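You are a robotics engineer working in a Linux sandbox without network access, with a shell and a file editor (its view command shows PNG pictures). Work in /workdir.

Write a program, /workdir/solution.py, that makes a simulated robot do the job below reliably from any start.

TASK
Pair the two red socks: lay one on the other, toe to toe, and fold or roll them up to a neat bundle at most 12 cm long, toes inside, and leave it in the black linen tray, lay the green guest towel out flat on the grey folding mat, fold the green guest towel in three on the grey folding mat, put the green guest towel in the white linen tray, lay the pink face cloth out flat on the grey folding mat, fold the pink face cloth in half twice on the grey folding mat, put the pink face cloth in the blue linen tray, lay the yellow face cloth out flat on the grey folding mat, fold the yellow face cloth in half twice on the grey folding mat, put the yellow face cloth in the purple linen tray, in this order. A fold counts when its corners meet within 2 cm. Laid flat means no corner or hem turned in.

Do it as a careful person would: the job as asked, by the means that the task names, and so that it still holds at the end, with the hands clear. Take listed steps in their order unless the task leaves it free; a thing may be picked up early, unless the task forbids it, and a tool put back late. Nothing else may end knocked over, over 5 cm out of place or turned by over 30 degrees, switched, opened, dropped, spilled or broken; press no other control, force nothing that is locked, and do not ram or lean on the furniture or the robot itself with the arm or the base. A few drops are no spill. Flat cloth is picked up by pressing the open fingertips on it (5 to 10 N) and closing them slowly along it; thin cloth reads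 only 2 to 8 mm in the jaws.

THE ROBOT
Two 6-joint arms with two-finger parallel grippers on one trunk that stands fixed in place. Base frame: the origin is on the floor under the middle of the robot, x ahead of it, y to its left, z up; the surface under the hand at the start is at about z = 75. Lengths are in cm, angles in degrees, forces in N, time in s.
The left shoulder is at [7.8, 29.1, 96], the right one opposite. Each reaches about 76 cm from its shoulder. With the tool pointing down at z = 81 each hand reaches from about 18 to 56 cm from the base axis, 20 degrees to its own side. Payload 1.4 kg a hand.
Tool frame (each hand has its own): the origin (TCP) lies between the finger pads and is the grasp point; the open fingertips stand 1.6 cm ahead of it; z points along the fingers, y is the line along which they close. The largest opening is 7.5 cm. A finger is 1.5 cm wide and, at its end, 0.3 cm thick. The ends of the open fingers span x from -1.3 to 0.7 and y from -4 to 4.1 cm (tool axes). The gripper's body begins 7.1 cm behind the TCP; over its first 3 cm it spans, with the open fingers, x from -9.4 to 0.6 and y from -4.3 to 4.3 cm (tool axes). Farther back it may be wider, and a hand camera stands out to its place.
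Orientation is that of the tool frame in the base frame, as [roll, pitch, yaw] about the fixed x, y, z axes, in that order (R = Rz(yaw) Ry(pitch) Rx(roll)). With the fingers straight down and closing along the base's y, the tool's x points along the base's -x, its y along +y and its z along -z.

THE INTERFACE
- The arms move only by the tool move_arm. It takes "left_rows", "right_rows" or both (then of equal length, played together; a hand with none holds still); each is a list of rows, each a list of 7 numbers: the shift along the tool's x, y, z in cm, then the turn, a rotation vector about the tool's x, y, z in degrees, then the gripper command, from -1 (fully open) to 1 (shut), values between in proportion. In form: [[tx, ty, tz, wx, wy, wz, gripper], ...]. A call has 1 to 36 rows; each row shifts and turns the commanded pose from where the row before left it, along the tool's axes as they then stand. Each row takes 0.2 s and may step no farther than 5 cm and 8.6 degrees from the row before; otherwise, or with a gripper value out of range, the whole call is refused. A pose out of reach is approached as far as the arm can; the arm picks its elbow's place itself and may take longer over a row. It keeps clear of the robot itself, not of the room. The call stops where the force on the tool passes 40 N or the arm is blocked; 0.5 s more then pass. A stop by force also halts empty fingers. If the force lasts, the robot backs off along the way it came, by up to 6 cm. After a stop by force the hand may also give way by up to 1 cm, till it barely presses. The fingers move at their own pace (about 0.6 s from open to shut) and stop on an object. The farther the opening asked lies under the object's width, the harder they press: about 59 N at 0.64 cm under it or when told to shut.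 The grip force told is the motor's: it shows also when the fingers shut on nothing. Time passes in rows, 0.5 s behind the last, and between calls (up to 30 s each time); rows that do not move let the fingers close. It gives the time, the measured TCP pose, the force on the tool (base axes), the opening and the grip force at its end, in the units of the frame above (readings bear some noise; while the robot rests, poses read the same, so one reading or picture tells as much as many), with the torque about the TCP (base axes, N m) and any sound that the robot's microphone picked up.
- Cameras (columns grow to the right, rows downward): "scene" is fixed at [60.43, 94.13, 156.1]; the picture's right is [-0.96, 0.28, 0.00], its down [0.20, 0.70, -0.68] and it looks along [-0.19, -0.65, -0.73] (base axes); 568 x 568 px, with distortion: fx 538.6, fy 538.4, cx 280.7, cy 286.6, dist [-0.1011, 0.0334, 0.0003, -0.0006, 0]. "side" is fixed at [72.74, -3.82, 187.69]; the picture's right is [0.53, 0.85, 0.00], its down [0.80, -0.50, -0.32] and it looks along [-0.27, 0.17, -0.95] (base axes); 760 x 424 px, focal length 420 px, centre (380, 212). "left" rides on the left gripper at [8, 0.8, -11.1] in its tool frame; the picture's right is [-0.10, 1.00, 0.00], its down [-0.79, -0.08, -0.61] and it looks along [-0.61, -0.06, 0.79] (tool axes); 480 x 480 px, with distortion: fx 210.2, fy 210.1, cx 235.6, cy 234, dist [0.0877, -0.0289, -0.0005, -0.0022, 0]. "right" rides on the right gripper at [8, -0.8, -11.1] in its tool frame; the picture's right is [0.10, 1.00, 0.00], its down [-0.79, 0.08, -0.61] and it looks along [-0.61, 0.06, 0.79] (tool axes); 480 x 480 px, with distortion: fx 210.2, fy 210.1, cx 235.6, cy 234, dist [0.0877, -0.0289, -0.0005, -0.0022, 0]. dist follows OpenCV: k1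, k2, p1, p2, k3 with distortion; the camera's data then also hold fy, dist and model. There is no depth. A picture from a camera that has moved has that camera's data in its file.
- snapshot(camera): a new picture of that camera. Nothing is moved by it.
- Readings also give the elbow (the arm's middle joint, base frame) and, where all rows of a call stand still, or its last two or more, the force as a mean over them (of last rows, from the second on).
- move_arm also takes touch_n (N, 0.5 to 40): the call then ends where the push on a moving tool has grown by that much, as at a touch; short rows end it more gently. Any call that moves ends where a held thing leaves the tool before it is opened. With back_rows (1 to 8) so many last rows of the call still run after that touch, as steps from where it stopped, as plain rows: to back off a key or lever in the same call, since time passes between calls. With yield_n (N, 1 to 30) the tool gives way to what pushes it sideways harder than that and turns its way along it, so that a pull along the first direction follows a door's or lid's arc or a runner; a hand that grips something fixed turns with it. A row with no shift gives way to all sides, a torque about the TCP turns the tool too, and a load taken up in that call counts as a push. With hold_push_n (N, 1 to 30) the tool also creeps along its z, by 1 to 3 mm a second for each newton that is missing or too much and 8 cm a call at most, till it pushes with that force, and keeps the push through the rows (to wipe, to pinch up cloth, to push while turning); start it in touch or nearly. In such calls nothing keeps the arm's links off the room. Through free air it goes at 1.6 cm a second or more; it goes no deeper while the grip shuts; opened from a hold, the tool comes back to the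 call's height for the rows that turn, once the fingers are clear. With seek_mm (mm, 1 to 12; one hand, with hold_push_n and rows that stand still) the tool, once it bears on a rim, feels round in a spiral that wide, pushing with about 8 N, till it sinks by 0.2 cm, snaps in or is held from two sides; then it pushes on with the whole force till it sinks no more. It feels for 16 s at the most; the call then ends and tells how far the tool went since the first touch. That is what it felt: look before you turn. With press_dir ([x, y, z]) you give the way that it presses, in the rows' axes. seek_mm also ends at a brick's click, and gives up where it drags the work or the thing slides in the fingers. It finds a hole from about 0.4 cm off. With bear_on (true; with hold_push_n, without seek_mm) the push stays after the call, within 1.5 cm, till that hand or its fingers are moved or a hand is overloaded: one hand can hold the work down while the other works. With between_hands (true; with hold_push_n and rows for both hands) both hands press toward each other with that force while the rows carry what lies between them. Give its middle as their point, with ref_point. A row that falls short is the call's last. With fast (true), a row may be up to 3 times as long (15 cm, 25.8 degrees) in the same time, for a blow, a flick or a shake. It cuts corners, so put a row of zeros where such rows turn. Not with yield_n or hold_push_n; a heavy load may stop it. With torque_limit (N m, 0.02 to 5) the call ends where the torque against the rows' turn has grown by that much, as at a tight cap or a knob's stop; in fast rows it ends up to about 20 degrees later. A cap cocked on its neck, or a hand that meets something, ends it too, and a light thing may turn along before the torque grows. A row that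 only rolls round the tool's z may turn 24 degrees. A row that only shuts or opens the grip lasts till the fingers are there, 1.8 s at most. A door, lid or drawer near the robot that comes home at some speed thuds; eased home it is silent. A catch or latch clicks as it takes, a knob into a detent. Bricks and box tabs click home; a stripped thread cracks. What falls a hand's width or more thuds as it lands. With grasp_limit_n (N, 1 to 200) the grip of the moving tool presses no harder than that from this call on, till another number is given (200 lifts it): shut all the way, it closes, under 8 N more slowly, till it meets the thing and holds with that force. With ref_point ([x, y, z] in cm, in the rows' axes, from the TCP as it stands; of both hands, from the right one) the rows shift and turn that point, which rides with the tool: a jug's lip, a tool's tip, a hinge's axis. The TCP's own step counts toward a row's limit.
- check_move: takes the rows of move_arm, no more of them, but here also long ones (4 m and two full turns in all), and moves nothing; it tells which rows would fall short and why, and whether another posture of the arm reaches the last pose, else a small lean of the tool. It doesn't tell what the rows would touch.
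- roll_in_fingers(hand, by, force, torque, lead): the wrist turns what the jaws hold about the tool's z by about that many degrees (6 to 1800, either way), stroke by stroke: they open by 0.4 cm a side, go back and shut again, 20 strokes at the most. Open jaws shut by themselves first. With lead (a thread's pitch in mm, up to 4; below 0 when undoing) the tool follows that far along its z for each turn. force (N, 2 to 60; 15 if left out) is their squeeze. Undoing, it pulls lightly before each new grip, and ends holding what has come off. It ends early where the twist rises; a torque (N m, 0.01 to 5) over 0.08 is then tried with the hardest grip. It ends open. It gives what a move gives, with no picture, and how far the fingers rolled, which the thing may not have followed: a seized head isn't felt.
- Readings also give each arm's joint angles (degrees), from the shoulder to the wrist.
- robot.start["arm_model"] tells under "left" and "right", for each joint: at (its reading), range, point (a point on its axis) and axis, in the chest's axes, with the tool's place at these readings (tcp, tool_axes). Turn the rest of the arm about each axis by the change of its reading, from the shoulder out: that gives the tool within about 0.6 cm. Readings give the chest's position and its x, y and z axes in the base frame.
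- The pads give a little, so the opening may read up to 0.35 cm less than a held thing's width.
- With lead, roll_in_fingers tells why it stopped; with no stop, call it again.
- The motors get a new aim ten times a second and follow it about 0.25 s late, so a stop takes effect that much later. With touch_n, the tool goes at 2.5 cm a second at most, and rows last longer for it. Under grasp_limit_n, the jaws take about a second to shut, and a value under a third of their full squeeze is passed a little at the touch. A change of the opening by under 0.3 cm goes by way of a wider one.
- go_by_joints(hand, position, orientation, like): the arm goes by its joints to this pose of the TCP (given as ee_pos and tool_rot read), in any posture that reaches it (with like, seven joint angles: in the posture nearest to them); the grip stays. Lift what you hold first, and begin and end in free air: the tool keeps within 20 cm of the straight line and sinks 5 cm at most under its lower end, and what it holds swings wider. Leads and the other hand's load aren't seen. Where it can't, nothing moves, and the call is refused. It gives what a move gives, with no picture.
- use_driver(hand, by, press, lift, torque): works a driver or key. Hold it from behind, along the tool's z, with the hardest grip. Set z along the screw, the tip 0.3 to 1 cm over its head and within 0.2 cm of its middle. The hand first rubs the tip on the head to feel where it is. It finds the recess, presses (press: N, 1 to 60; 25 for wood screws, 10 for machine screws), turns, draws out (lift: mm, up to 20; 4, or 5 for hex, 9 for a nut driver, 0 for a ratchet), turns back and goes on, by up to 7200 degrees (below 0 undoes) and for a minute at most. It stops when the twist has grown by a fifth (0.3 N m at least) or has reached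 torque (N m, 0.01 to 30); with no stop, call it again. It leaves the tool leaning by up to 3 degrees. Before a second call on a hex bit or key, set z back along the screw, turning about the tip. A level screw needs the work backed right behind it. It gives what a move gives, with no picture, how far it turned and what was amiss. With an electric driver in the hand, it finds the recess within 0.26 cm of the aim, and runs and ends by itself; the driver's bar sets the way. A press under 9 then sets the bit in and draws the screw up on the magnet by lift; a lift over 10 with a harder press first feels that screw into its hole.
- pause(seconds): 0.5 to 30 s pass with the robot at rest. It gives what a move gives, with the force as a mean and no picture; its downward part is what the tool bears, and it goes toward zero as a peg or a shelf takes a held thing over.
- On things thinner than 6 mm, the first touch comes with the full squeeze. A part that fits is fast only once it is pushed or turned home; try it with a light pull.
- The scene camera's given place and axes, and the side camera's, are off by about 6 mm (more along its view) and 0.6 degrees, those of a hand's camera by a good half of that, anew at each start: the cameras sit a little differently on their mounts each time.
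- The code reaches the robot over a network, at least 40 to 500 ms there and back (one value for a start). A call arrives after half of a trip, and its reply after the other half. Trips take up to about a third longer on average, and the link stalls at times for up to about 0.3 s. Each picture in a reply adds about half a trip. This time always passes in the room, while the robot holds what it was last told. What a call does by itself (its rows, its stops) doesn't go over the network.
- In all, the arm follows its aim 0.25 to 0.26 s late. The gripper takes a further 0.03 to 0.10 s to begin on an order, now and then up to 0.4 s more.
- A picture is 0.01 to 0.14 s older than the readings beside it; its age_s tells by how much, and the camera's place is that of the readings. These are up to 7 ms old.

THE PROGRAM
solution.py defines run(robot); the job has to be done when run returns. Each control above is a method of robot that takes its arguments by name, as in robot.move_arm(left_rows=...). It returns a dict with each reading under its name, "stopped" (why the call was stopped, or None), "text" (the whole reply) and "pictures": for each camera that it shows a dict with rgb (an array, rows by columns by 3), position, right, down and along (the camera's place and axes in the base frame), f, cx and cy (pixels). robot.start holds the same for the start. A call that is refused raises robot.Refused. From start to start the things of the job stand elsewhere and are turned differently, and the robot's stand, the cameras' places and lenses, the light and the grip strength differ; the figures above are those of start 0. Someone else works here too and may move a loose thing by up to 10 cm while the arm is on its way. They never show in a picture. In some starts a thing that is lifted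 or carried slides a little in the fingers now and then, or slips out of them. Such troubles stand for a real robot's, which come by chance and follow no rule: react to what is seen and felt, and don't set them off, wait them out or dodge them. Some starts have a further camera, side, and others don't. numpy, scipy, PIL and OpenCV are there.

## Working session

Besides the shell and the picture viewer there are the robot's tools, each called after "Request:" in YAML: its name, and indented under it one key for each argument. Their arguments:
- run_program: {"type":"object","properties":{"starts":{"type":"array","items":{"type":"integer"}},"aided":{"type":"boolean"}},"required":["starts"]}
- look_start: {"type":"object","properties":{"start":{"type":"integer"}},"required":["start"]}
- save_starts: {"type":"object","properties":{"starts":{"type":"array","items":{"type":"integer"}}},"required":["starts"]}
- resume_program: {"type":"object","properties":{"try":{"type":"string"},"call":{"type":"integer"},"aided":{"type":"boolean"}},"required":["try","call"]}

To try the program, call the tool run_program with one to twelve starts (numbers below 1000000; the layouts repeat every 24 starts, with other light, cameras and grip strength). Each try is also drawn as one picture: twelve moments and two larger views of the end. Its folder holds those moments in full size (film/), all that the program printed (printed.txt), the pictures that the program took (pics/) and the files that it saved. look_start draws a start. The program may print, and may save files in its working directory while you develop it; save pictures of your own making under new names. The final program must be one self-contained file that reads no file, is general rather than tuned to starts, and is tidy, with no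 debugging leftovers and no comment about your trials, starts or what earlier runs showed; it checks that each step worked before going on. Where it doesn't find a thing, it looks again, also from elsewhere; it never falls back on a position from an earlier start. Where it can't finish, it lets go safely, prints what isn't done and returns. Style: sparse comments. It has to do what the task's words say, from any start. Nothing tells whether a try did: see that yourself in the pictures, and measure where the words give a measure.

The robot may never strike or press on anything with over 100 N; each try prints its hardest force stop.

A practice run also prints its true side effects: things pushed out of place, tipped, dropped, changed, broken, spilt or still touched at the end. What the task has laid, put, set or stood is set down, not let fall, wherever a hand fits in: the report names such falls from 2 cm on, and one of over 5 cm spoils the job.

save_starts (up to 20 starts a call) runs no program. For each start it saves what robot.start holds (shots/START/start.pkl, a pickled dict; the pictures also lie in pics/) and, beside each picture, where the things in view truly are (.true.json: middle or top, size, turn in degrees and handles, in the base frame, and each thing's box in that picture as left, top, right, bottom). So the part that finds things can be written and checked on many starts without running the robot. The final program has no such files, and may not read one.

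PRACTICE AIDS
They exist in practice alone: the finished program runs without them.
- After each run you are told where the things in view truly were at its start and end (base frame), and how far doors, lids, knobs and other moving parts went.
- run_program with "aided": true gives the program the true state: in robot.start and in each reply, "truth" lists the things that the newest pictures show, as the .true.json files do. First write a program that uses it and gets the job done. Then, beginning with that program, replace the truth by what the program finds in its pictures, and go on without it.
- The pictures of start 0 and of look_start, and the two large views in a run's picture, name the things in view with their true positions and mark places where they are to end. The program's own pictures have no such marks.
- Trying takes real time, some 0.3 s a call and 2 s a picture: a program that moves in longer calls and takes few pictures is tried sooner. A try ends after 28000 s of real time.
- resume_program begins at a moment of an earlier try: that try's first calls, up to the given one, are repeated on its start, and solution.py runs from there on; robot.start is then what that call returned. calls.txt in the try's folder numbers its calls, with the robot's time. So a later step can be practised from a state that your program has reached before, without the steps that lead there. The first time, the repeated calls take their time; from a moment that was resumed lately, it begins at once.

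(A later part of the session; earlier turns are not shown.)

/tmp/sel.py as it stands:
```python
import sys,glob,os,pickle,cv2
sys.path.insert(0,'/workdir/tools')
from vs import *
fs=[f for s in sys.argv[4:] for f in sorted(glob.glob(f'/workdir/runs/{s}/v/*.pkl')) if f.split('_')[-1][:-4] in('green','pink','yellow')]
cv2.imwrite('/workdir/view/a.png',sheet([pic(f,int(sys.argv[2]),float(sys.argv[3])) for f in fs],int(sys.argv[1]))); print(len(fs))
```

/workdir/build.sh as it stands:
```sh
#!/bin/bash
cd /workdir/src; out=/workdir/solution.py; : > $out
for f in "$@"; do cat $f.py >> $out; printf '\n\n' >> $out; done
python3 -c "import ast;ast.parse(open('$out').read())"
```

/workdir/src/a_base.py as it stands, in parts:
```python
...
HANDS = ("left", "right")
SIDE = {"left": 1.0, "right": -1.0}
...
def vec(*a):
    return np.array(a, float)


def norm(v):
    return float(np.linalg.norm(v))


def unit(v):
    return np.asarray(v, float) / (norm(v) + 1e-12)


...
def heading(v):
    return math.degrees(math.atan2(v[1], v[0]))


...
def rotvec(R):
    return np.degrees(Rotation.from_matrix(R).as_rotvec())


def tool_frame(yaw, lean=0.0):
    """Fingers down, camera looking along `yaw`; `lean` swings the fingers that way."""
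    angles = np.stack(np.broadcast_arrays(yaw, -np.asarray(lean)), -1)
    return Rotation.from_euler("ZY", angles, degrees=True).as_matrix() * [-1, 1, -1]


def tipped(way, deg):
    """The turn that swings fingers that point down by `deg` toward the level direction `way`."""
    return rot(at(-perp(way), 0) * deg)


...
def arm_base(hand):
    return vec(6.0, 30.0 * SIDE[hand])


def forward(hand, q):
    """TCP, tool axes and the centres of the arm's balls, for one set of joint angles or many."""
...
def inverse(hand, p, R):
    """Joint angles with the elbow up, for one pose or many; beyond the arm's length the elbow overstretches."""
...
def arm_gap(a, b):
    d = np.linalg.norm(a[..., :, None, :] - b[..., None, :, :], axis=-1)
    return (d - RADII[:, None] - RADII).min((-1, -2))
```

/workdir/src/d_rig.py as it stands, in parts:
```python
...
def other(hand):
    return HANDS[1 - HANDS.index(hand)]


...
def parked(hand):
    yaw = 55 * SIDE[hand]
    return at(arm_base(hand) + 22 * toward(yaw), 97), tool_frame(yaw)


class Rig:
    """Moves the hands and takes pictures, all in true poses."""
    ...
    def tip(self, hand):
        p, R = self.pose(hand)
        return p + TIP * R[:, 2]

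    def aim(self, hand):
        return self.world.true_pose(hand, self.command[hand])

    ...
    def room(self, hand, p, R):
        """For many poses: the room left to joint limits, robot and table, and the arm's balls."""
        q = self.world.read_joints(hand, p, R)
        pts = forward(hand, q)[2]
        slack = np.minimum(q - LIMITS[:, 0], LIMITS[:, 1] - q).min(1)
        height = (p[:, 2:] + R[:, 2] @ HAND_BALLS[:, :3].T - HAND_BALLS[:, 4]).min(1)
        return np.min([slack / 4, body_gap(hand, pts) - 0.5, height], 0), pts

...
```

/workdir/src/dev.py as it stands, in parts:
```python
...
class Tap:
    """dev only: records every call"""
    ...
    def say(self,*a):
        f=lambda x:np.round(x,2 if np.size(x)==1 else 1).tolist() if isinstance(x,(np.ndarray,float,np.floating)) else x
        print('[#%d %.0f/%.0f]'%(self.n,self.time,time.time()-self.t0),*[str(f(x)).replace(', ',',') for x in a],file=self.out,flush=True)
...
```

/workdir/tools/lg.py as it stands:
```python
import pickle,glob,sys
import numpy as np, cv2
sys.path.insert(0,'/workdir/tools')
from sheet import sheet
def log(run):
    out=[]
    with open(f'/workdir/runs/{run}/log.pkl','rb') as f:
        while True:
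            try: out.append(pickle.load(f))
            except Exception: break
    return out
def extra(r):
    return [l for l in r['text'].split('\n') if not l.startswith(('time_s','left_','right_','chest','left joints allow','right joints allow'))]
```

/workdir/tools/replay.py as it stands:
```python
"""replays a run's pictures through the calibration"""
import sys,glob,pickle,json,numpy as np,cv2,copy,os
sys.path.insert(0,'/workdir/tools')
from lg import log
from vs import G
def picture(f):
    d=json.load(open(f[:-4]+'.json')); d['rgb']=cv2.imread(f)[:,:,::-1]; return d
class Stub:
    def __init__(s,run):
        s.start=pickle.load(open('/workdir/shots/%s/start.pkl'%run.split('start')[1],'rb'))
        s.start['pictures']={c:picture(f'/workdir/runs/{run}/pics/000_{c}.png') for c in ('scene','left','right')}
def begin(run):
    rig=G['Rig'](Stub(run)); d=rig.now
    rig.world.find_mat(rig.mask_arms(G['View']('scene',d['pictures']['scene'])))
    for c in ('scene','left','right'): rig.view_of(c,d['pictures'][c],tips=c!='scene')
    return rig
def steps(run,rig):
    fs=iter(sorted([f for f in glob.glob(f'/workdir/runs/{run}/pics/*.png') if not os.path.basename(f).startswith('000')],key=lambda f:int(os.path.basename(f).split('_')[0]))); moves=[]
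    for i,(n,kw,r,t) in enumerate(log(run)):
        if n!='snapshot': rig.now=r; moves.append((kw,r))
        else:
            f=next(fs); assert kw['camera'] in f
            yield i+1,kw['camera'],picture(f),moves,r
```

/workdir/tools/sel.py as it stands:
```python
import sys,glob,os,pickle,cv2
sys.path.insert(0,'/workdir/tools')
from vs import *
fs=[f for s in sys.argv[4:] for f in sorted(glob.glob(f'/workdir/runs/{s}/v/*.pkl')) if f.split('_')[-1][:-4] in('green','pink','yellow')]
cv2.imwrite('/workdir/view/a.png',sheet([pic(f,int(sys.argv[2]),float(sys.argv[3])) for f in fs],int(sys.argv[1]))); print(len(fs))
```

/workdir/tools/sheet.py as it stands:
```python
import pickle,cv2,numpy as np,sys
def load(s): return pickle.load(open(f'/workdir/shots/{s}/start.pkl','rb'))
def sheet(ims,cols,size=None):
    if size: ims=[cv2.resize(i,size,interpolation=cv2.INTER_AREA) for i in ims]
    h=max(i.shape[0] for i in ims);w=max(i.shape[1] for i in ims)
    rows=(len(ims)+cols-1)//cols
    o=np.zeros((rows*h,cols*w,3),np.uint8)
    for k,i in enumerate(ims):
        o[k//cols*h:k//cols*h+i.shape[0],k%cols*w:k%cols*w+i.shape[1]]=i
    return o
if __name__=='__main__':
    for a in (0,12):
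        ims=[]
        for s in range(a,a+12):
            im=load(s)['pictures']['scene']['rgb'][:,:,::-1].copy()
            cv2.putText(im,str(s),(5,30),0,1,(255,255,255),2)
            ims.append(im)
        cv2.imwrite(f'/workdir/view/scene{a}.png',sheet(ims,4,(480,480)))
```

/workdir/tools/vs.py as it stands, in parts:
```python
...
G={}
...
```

View /workdir/view/a.png

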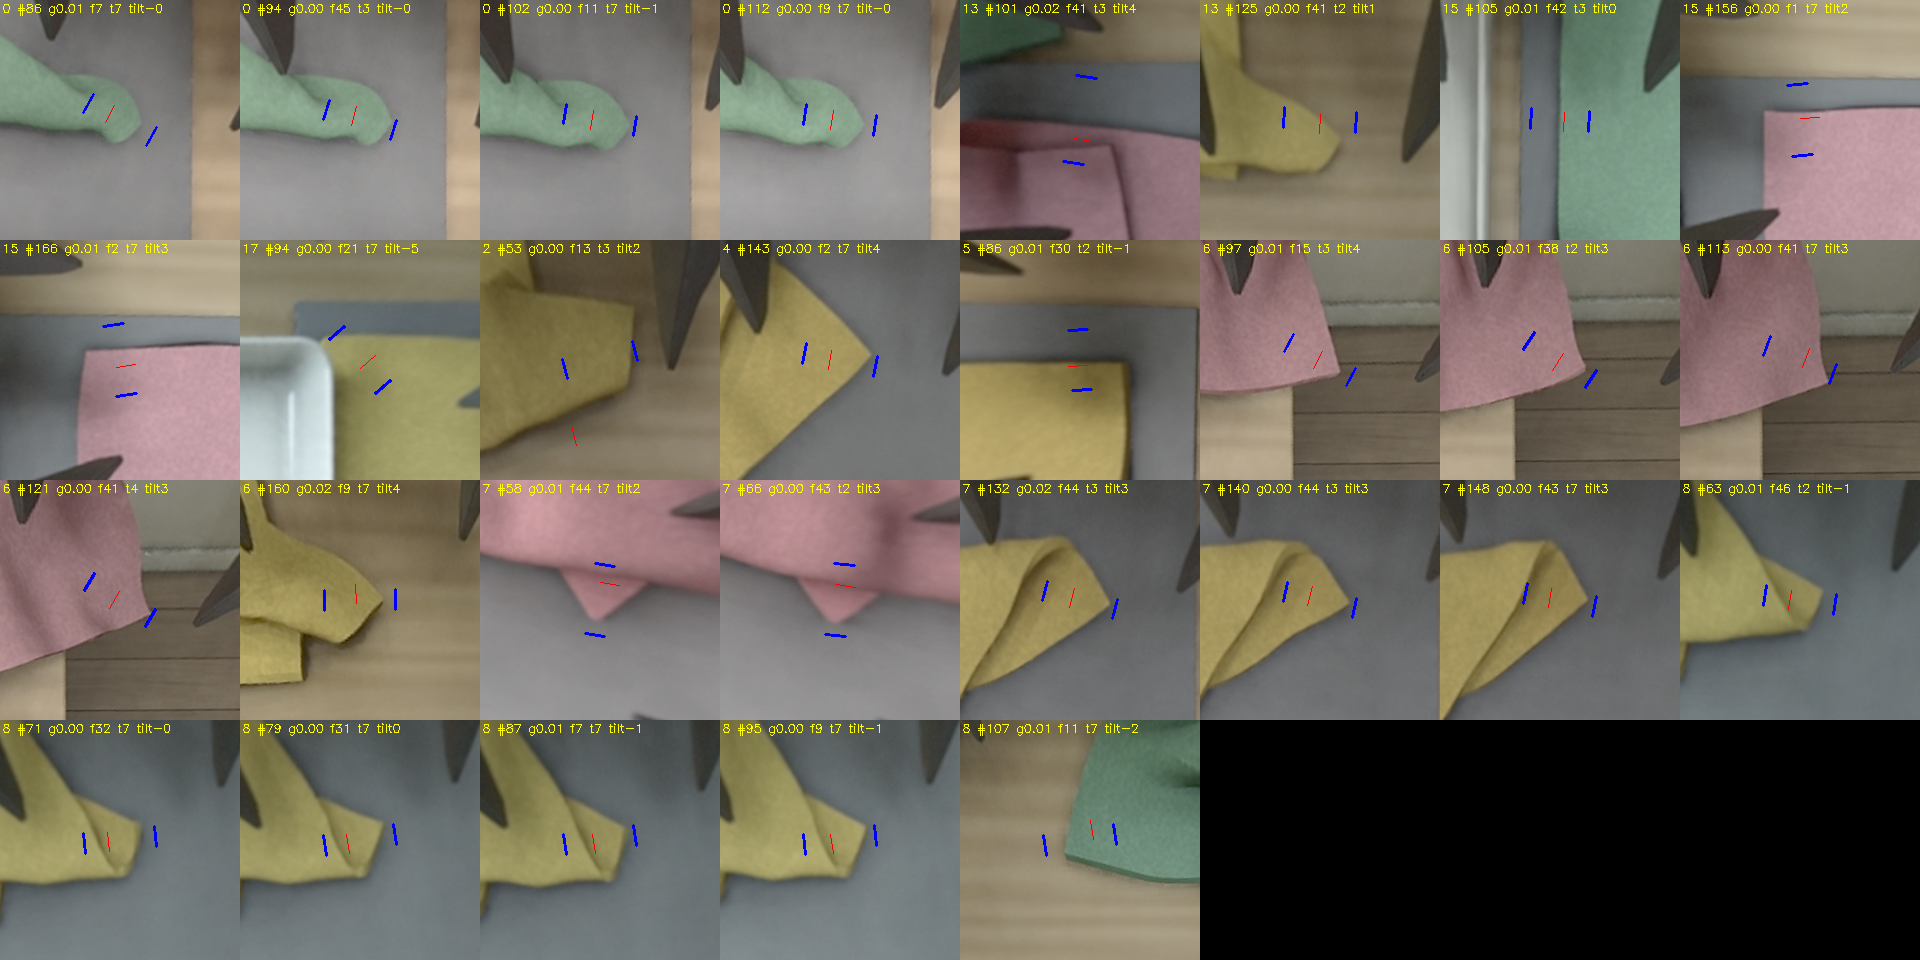

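```bash
cd /workdir; grep -H "FOLD\|folded\|STOW\|stowed \[[0-9.,]*\] \[[-0-9.,]*\]$" runs/007_start{1,5,6,12,13,15,17}/say.txt | sed 's/runs.007_start//; s/.say.txt//; s/ [0-9]*\/[0-9]*\]//' | tr -d "'" | cut -c1-130; python3 tools/sel.py 10 195 24 007_start{12,13,15,17}
```

```text
1:[#93 FOLD 0 {bite: 1.6,opening: 3.8,arc: 0.45,tilt: 0,two: 1} 1.98 [right,left] [-1.0,-0.1]
1:[#106 folded True [12.2,23.9,11.9,24.3] 4.15
1:[#106 FOLD 1 {bite: 1.6,opening: 3.8,arc: 0.95,tilt: 30,two: 0} 0.61 [right] [0.3,-1.0]
1:[#115 folded True [12.9,24.3,11.5,24.3] 6.19
1:[#115 STOW {bite: 2.0,opening: 4.0,mode: open} 0.22 [left] -87.0 24.3
5:[#81 FOLD 0 {bite: 1.6,opening: 3.0,arc: 0.45,tilt: 30,two: 1} 1.44 [right,left] [-1.0,-0.1]
5:[#91 folded False [23.6,24.2,23.8,24.5] 0.62
5:[#91 FOLD 1 {bite: 2.2,opening: 3.0,arc: 0.95,tilt: 0,two: 0} 0.47 [left] [-0.0,1.0]
5:[#102 folded True [23.7,9.6,23.7,13.0] 1.0
5:[#155 FOLD 0 {bite: 1.6,opening: 3.8,arc: 0.95,tilt: 0,two: 1} 4.61 [right,left] [0.0,1.0]
5:[#164 folded False [38.1,24.4,39.2,25.3] 0.93
5:[#164 FOLD 1 {bite: 2.2,opening: 3.8,arc: 0.7,tilt: 0,two: 0} 0.96 [left] [0.0,-1.0]
5:[#173 folded True [20.3,24.9,19.3,25.0] 0.82
5:[#173 STOW {bite: 2.0,opening: 4.0,mode: crease} 0.03 [left] 90.0 19.8
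12:[#92 FOLD 0 {bite: 2.2,opening: 3.0,arc: 0.45,tilt: 0,two: 0} 0.11 [left] [0.0,-1.0]
12:[#103 folded True [25.4,25.9,25.0,26.9] 0.59
12:[#103 FOLD 1 {bite: 2.2,opening: 3.8,arc: 0.7,tilt: 0,two: 0} 0.35 [left] [-0.0,1.0]
12:[#114 folded True [25.4,13.8,24.9,14.7] 0.7
12:[#114 STOW {bite: 2.0,opening: 5.0,mode: crease} 0.03 [left] -90.0 14.22
12:[#126 stowed [26.1,19.5,27.0,16.0] [2.8,-3.9]
13:[#86 FOLD 0 {bite: 2.2,opening: 3.0,arc: 0.45,tilt: 0,two: 0} 0.26 [left] [-0.0,-1.0]
13:[#97 folded True [12.2,24.0,13.4,25.0] 0.44
13:[#97 FOLD 1 {bite: 1.6,opening: 3.8,arc: 0.45,tilt: 30,two: 0} 0.55 [right] [-1.0,0.1]
13:[#104 folded False [24.6,12.5,23.8,14.1] 0.35
13:[#104 STOW {bite: 2.8,opening: 5.0,mode: open} 1.39 [left] -89.0 24.21
13:[#116 stowed [21.3,10.2,20.1,12.8] [1.0,1.9]
15:[#101 FOLD 0 {bite: 1.6,opening: 3.0,arc: 0.95,tilt: 30,two: 0} 0.57 [left] [-0.0,-1.0]
15:[#110 folded False [38.5,25.4,39.2,25.0] 0.81
15:[#110 FOLD 1 {bite: 2.2,opening: 3.8,arc: 0.45,tilt: 0,two: 0} 0.54 [left] [0.1,1.0]
15:[#121 folded True [19.0,25.3,19.4,24.5] 0.48
15:[#121 STOW {bite: 2.8,opening: 4.0,mode: open} 0.01 [left] 90.0 19.18
15:[#135 stowed [25.0,28.4,25.0,29.4] [1.7,-9.5]
15:[#184 FOLD 0 {bite: 2.2,opening: 3.0,arc: 0.95,tilt: 30,two: 0} 0.15 [right] [0.0,1.0]
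15:[#193 folded True [12.3,25.7,12.5,24.9] 0.37
15:[#193 FOLD 1 {bite: 1.6,opening: 3.0,arc: 0.7,tilt: 0,two: 0} 0.7 [left] [1.0,-0.1]
17:[#161 FOLD 0 {bite: 1.6,opening: 3.0,arc: 0.45,tilt: 0,two: 1} 2.8 [right,left] [0.0,-1.0]
17:[#169 folded False [11.8,28.1,13.2,28.4] 7.67
17:[#169 FOLD 1 {bite: 1.6,opening: 3.0,arc: 0.7,tilt: 30,two: 0} 0.09 [right] [0.0,1.0]
17:[#181 folded True [27.2,15.7,25.1,15.4] 2.97
17:[#181 STOW {bite: 2.0,opening: 5.0,mode: open} 0.05 [right] 89.0 15.54
50
```

View /workdir/view/a.png

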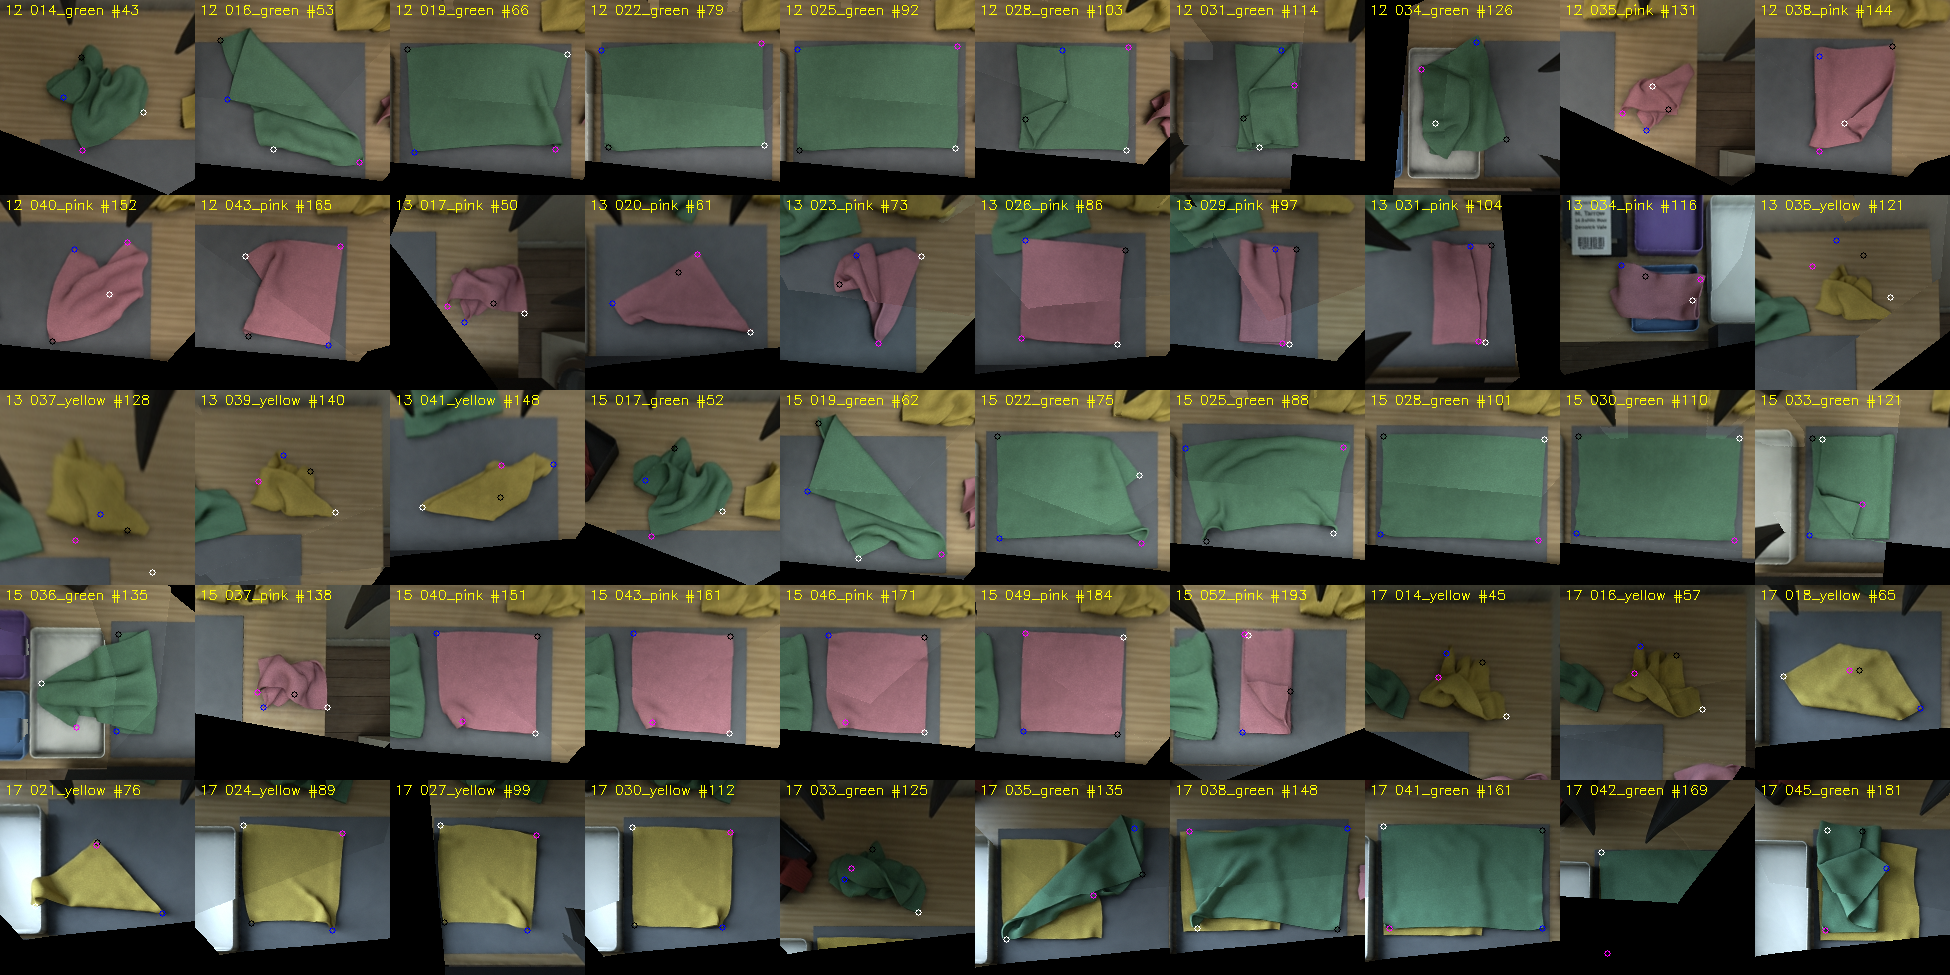

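```bash
cd /workdir
python3 - <<'E'
import sys,glob,os,json,numpy as np
sys.path.insert(0,'tools')
from lg import log
from vs import G
np.set_printoptions(precision=1,suppress=True,linewidth=200)
J=lambda r,h:np.array(r[h+'_joint angles'])[[0,1,3,4,5,6]]
allg=[]
for run in sorted(glob.glob('runs/007_*')):
    L=log(os.path.basename(run))
    for i,(n,kw,r,t) in enumerate(L):
        if n!='move_arm': continue
        a,b=(G['forward'](h,J(r,h))[2] for h in G['HANDS']); g=G['arm_gap'](a,b); d=np.linalg.norm(a[:,None]-b,axis=-1)-G['RADII'][:,None]-G['RADII']
        if 'other arm' in r['text'] or 'leant' in r['text']: print(run[-7:],i+1,kw.get('fast'),'gap %.1f'%g,np.unravel_index(d.argmin(),d.shape)[0].item(),np.unravel_index(d.argmin(),d.shape)[1].item(),np.array(r['left_ee_pos']),np.array(r['right_ee_pos']),'leant' in r['text'])
        else: allg.append(g)
print(np.sort(allg)[:30])
for run in sorted(glob.glob('runs/007_*')):
    if os.path.exists(run+'/res.jsonl'):
        for l in open(run+'/res.jsonl'):
            d=json.loads(l)
            if d['what']=='flat': print(d['name'][:5],G['sides'](np.array(d['C'])),G['sides'](np.array(d['quad'])),end=' | ')
E
```

```text
_start1 85 None gap 3.1 15 12 [46.9  6.4 83.2] [25.7  5.8 83.2] False
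start17 163 True gap 0.7 7 10 [27.  -7.  81.3] [49.6 -9.7 81. ] False
start17 164 True gap 2.1 7 10 [27.  -7.  81.3] [ 48.8 -12.1  85.6] False
start17 166 True gap 2.1 7 10 [27.  -7.  81.3] [ 48.8 -12.1  85.6] False
start17 168 True gap 2.1 7 10 [27.  -7.  81.3] [ 48.8 -12.1  85.6] False
_start6 59 True gap 3.4 15 12 [57.7 14.8 81.4] [28.1  6.9 82.7] True
_start6 60 True gap 36.8 7 17 [ 40.4   8.4 100.5] [ 18.9 -47.6  97.1] True
_start6 64 True gap 2.2 16 12 [57.3 15.1 81.8] [25.2  9.3 80.7] False
_start6 65 True gap 35.9 7 17 [ 39.5   7.9 100.5] [ 19.  -47.8  96.6] True
_start6 69 True gap 5.4 11 15 [29.9 -2.5 85.5] [58.9 -5.  82.2] False
_start6 74 True gap 4.9 11 15 [30.3 -2.7 85.9] [59.  -5.  82.1] False
_start6 79 True gap 6.5 16 12 [58.1 18.4 84.3] [26.3  7.5 83. ] True
_start6 84 True gap 5.0 7 15 [30.3 -2.5 85.8] [59.1 -4.9 82.3] False
_start8 127 None gap 3.4 15 12 [59.6  2.9 79.8] [26.2 -1.6 80.6] False
[-0.3 -0.2  0.4  0.6  1.   1.1  1.3  1.3  1.5  1.5  1.5  1.5  1.6  1.6  1.7  1.7  1.7  1.7  1.7  1.8  1.8  1.8  1.8  1.8  1.8  1.8  1.9  1.9  1.9  1.9]
pink  [23.9 23.1 23.9 23.8] [24.9 24.9 24.1 23.8] | green [25.1 38.5 25.4 39.7] [25.6 39.2 25.1 39.4] | pink  [24.7 23.5 23.8 24.2] [24.3 24.4 24.8 24.9] | green [24.3 39.7 25.1 39.1] [38.8 25.3 39.8 25.3] | pink  [23.2 24.2 24.3 24.2] [24.7 24.5 25.  24.5] | green [24.1 39.4 25.1 37.9] [39.  25.2 40.1 25.3] | yello [24.5 23.5 24.1 24.9] [23.5 24.2 24.4 24.3] | green [25.  39.8 24.9 38.1] [38.5 24.8 39.5 25.2] | 
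```

```bash
cd /workdir; cat src/x_map.py; ls runs/006_start2
```

```text
def run(robot):
    tap=Tap(robot); rig=Rig(tap); rng=np.random.default_rng(tap.no); out=[]
    def rand_pose(h,tip):
        for _ in range(60):
            R=tool_frame(heading(tip[:2]-arm_base(h))+rng.uniform(-115,115),rng.normal(0,18),rng.normal(0,8))
            p=tip-R[:,2]*1.6
            if slack(h,p,R)>4: return p,R
    t0=time.time()
    while len(out)<260 and time.time()-t0<200:
        if tap.no%2==0:
            h=HANDS[rng.integers(2)]; y=SIDE[h]*rng.uniform(-8,60); z=rng.choice([75.5,75.5,77,80,85,90,97])
            a=rand_pose(h,vec(32,y,z))
            if not a: continue
            goals={h:[a,(a[0]-vec(22,0,0),a[1])]}
            if slack(h,a[0]-vec(9,0,0),a[1])<1: continue
        else:
            c=vec(rng.uniform(26,46),rng.uniform(-25,25),rng.choice([75.5,75.5,85,98])); d=at(toward(rng.uniform(-10,190)),0)*rng.uniform(3,12)
            P={h:rand_pose(h,c+d*SIDE[h]+vec(0,SIDE[h]*8,0)) for h in HANDS}
            if not all(P.values()): continue
            goals={h:[P[h],(P[h][0]-vec(0,SIDE[h]*13,0),P[h][1])] for h in HANDS}
        rows={};Q={}
        for h,(a,b) in goals.items():
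            qa=inverse(h,*rig.aim(h)); qb=inverse(h,*a)
            path=[forward(h,qa+(qb-qa)*t)[:2] for t in np.linspace(0,1,11)[1:]]+[between(a,b,t) for t in np.linspace(0,1,25)[1:]]
            p,R=rig.command[h]; rows[h+'_rows']=[]; Q[h]=path
            for p2,R2 in path:
                rows[h+'_rows'].append([float(v) for v in (*(R.T@(p2-p)),*rotvec(R.T@R2),-1.0)]); p,R=p2,R2
        try: r=robot.check_move(**rows)
        except robot.Refused as e: tap.say(str(e)); continue
        out.append((Q,r['text'],{h:rig.command[h] for h in HANDS}))
    pickle.dump(out,open('map.pkl','wb'))
calls.txt
film
film.png
log.pkl
map.pkl
pics
printed.txt
say.txt
solution.py
```

```bash
cd /workdir; cat > src/x_map2.py <<'E'
def run(robot):
    tap=Tap(robot); rig=Rig(tap); rng=np.random.default_rng(tap.no); out=[]
    def ok(h,p,R): return rig.room(h,p[None],R[None])[0][0]>0.3
    def rand_pose(h,tip):
        for _ in range(25):
            R=tipped(unit(tip[:2]-arm_base(h)),rng.uniform(-10,40))@tool_frame(heading(tip[:2]-arm_base(h))+rng.uniform(-110,110),rng.normal(0,8))
            p=tip-R[:,2]*1.6
            if ok(h,p,R): return p,R
    t0=time.time()
    while len(out)<700 and time.time()-t0<330:
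        a=HANDS[rng.integers(2)]; b=other(a); z=rng.choice([75.5,75.5,80,86,98])
        if rng.random()<0.75: y=rng.uniform(-25,32)*SIDE[a]; ta=vec(rng.uniform(38,60),y,z); tb=vec(rng.uniform(21,ta[0]-14),y+SIDE[a]*rng.uniform(0,16),z)
        else: ta=vec(rng.uniform(22,50),rng.uniform(-20,20),z); tb=ta+vec(rng.uniform(-12,12),-SIDE[a]*rng.uniform(2,10),0)
        A,B=rand_pose(a,ta),rand_pose(b,tb)
        if not A or not B: continue
        B0=rand_pose(b,tb+vec(0,SIDE[b]*26,0))
        if not B0: continue
        sw=lambda h,u,v,n:[forward(h,inverse(h,*u)*(1-t)+inverse(h,*v)*t)[:2] for t in np.linspace(0,1,n+1)[1:]]
        Q={a:sw(a,rig.aim(a),parked(a),3)+sw(a,parked(a),A,9)+[A]*23,b:sw(b,rig.aim(b),parked(b),3)+sw(b,parked(b),B0,9)+sw(b,B0,B,23)}
        g=arm_gap(*[forward(h,inverse(h,*Q[h][-1]))[2] for h in HANDS])
        if g>4: continue
        rows={}
        for h in HANDS:
            p,R=rig.command[h]; rows[h+'_rows']=[]
            for p2,R2 in Q[h]:
                rows[h+'_rows'].append([float(v) for v in (*(R.T@(p2-p)),*rotvec(R.T@R2),-1.0)]); p,R=p2,R2
        try: r=robot.check_move(**rows)
        except robot.Refused as e: tap.say(str(e)); continue
        out.append((Q,r['text']))
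    pickle.dump(out,open('map.pkl','wb'))
E
./build.sh a_base b_view c_world d_rig dev x_map2; python3 - <<'E'
import pickle
d=pickle.load(open('/workdir/runs/006_start3/map.pkl','rb'))
print([t for _,t,_ in d if 'other arm' in t][0][:700])
E
```

```text
left hand would fall short: row 18, 21, 23, 25, 27, 29, 31, 33 (row 18: the arm would meet the other arm; short by 0.4 cm and 0.0 degrees; no clear posture reaches the last pose from here; it does with the tool turned by [-8.0, -13.0, -1.0] degrees about the base axes)
right hand would fall short: row 18 (row 18: the arm would meet the other arm; short by 0.5 cm and 0.0 degrees; no clear posture reaches the last pose from here; it does with the tool turned by [3.0, 14.0, 5.0] degrees about the base axes)
```

Request:
run_program:
  starts: [2,3]

```text
start 2: the program ran to its end; ended at 54 s after 215 calls; force stops 0; side effects: none; picture: runs/008_start2/film.png
truly, at the start (base frame, cm): linen sock top [67.1, 10.3, 75.4], turned 88.0 degrees; red sock middle [27.5, -12.9, 75.7], its own corners (two of the hem, then the upper outer ends) [[19.4, -25.0, 75.8], [33.5, -15.7, 75.8], [31.9, 1.7, 75.8], [26.3, 0.8, 76.0]], the middle of its top edge [26.2, -15.4, 75.4], 100% lying open; red sock middle [43.4, -18.2, 75.7], its own corners (two of the hem, then the upper outer ends) [[37.3, -31.5, 75.8], [49.8, -20.1, 75.8], [45.4, -3.1, 75.9], [40.0, -4.9, 76.0]], the middle of its top edge [42.5, -20.9, 75.4], 100% lying open; green guest towel middle [61.5, -11.6, 77.9], its own corners [[62.5, -4.4, 75.3], [69.8, -11.3, 75.8], [54.2, -22.7, 75.4], [65.0, -6.0, 80.0]], 21% lying open; grey folding mat top [34.0, -17.8, 75.3], turned 90.0 degrees; linen towel top [33.0, 13.7, 75.4], turned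 -90.0 degrees; pink face cloth middle [41.8, -49.9, 77.0], its own corners [[34.7, -44.4, 76.1], [39.0, -52.0, 75.3], [37.7, -60.7, 75.3], [37.8, -42.9, 76.4]], 30% lying open; linen pink top [26.0, 31.4, 75.4], turned -90.0 degrees; yellow face cloth middle [59.5, -39.8, 76.9], its own corners [[67.6, -33.6, 77.5], [67.4, -42.6, 76.5], [61.3, -52.6, 76.8], [58.9, -31.2, 75.3]], 32% lying open; linen yellow top [45.2, 31.9, 75.4], turned -87.0 degrees; white linen tray middle [33.0, 13.7, 76.5], turned -90.0 degrees; blue linen tray middle [26.0, 31.4, 76.5], turned -90.0 degrees; purple linen tray middle [45.2, 31.9, 76.5], turned -87.0 degrees
truly, at the end (base frame, cm): linen sock top [67.1, 10.3, 75.4], turned 88.0 degrees; red sock middle [27.5, -12.9, 75.7], its own corners (two of the hem, then the upper outer ends) [[19.4, -25.0, 75.8], [33.5, -15.7, 75.8], [31.9, 1.7, 75.8], [26.3, 0.8, 76.0]], the middle of its top edge [26.2, -15.4, 75.4], 100% lying open; red sock middle [43.4, -18.2, 75.7], its own corners (two of the hem, then the upper outer ends) [[37.3, -31.5, 75.8], [49.8, -20.1, 75.8], [45.4, -3.1, 75.9], [40.0, -4.9, 76.0]], the middle of its top edge [42.5, -20.9, 75.4], 100% lying open; green guest towel middle [61.5, -11.6, 77.9], its own corners [[62.5, -4.4, 75.3], [69.8, -11.3, 75.8], [54.2, -22.7, 75.4], [65.0, -6.0, 80.0]], 21% lying open; grey folding mat top [34.0, -17.8, 75.3], turned 90.0 degrees; linen towel top [33.0, 13.7, 75.4], turned -90.0 degrees; pink face cloth middle [41.8, -49.9, 77.0], its own corners [[34.7, -44.4, 76.1], [39.0, -52.0, 75.3], [37.7, -60.7, 75.3], [37.8, -42.9, 76.4]], 30% lying open; linen pink top [26.0, 31.4, 75.4], turned -90.0 degrees; yellow face cloth middle [59.5, -39.8, 76.9], its own corners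 [[67.6, -33.6, 77.5], [67.4, -42.6, 76.5], [61.3, -52.6, 76.8], [58.9, -31.2, 75.3]], 32% lying open; linen yellow top [45.2, 31.9, 75.4], turned -87.0 degrees; white linen tray middle [33.0, 13.7, 76.5], turned -90.0 degrees; blue linen tray middle [26.0, 31.4, 76.5], turned -90.0 degrees; purple linen tray middle [45.2, 31.9, 76.5], turned -87.0 degrees

start 3: the program ran to its end; ended at 71 s after 188 calls; force stops 0; side effects: none; picture: runs/008_start3/film.png
truly, at the start (base frame, cm): linen sock top [63.9, 17.2, 75.4], turned 68.0 degrees; red sock middle [28.0, -18.3, 75.7], its own corners (two of the hem, then the upper outer ends) [[22.1, -31.5, 75.8], [34.4, -20.1, 75.8], [29.9, -3.1, 75.8], [24.5, -4.9, 76.0]], the middle of its top edge [27.1, -21.0, 75.4], 100% lying open; red sock middle [43.4, -18.3, 75.7], its own corners (two of the hem, then the upper outer ends) [[37.3, -31.5, 75.8], [49.8, -20.1, 75.8], [45.4, -3.2, 75.9], [40.0, -4.9, 76.0]], the middle of its top edge [42.5, -21.0, 75.4], 100% lying open; green guest towel middle [64.3, -11.5, 77.7], its own corners [[64.8, -4.9, 75.3], [72.6, -11.2, 75.8], [56.6, -21.9, 75.4], [67.5, -5.0, 80.3]], 21% lying open; grey folding mat top [34.0, -17.8, 75.3], turned 90.0 degrees; linen towel top [33.0, 13.7, 75.4], turned -90.0 degrees; pink face cloth middle [32.3, -50.9, 76.9], its own corners [[25.0, -45.8, 76.0], [29.5, -53.2, 75.3], [28.8, -61.4, 75.5], [29.0, -41.9, 76.3]], 29% lying open; linen pink top [26.0, 31.4, 75.4], turned -90.0 degrees; yellow face cloth middle [59.5, -42.9, 76.9], its own corners [[66.6, -35.5, 75.3], [67.0, -45.0, 75.5], [62.6, -55.1, 76.6], [58.3, -34.1, 75.3]], 34% lying open; linen yellow top [44.0, 31.4, 75.4], turned -90.0 degrees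; white linen tray middle [33.0, 13.7, 76.5], turned -90.0 degrees; blue linen tray middle [26.0, 31.4, 76.5], turned -90.0 degrees; purple linen tray middle [44.0, 31.4, 76.5], turned -90.0 degrees
truly, at the end (base frame, cm): linen sock top [63.9, 17.2, 75.4], turned 68.0 degrees; red sock middle [28.0, -18.3, 75.7], its own corners (two of the hem, then the upper outer ends) [[22.1, -31.5, 75.8], [34.4, -20.1, 75.8], [29.9, -3.1, 75.8], [24.5, -4.9, 76.0]], the middle of its top edge [27.1, -21.0, 75.4], 100% lying open; red sock middle [43.4, -18.3, 75.7], its own corners (two of the hem, then the upper outer ends) [[37.3, -31.5, 75.8], [49.8, -20.1, 75.8], [45.4, -3.2, 75.9], [40.0, -4.9, 76.0]], the middle of its top edge [42.5, -21.0, 75.4], 100% lying open; green guest towel middle [64.3, -11.5, 77.7], its own corners [[64.8, -4.9, 75.3], [72.6, -11.2, 75.8], [56.6, -21.9, 75.4], [67.5, -5.0, 80.3]], 21% lying open; grey folding mat top [34.0, -17.8, 75.3], turned 90.0 degrees; linen towel top [33.0, 13.7, 75.4], turned -90.0 degrees; pink face cloth middle [32.3, -50.9, 76.9], its own corners [[25.0, -45.8, 76.0], [29.5, -53.2, 75.3], [28.8, -61.4, 75.5], [29.0, -41.9, 76.3]], 29% lying open; linen pink top [26.0, 31.4, 75.4], turned -90.0 degrees; yellow face cloth middle [59.5, -42.9, 76.9], its own corners [[66.6, -35.5, 75.3], [67.0, -45.0, 75.5], [62.6, -55.1, 76.6], [58.3, -34.1, 75.3]], 34% lying open; linen yellow top [44.0, 31.4, 75.4], turned -90.0 degrees; white linen tray middle [33.0, 13.7, 76.5], turned -90.0 degrees; blue linen tray middle [26.0, 31.4, 76.5], turned -90.0 degrees; purple linen tray middle [44.0, 31.4, 76.5], turned -90.0 degrees
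```

```bash
cd /workdir; wc -l src/*; cat build.sh; ls tools runs | head -100
```

```text
  147 src/a_base.py
  115 src/b_view.py
  119 src/c_world.py
  217 src/d_rig.py
   56 src/dev.py
  153 src/e_see.py
  151 src/f_hands.py
  240 src/g_cloth.py
   70 src/x_e1.py
  100 src/x_e2.py
   31 src/x_map.py
   30 src/x_map2.py
   83 src/x_prim.py
 1512 total
#!/bin/bash
cd /workdir/src; out=/workdir/solution.py; : > $out
for f in "$@"; do cat $f.py >> $out; printf '\n\n' >> $out; done
python3 -c "import ast;ast.parse(open('$out').read())"
runs:
003_start0
004_start0
004_start13
004_start17
004_start19
004_start2
004_start7
005_start1
005_start10
005_start13
005_start14
005_start18
005_start23
005_start25
005_start30
005_start34
005_start37
005_start38
005_start6
006_start2
006_start3
007_start0
007_start1
007_start12
007_start13
007_start15
007_start17
007_start2
007_start4
007_start5
007_start6
007_start7
007_start8
008_start2
008_start3

tools:
fake.py
lg.py
pinches.py
replay.py
sel.py
sheet.py
vs.py
```

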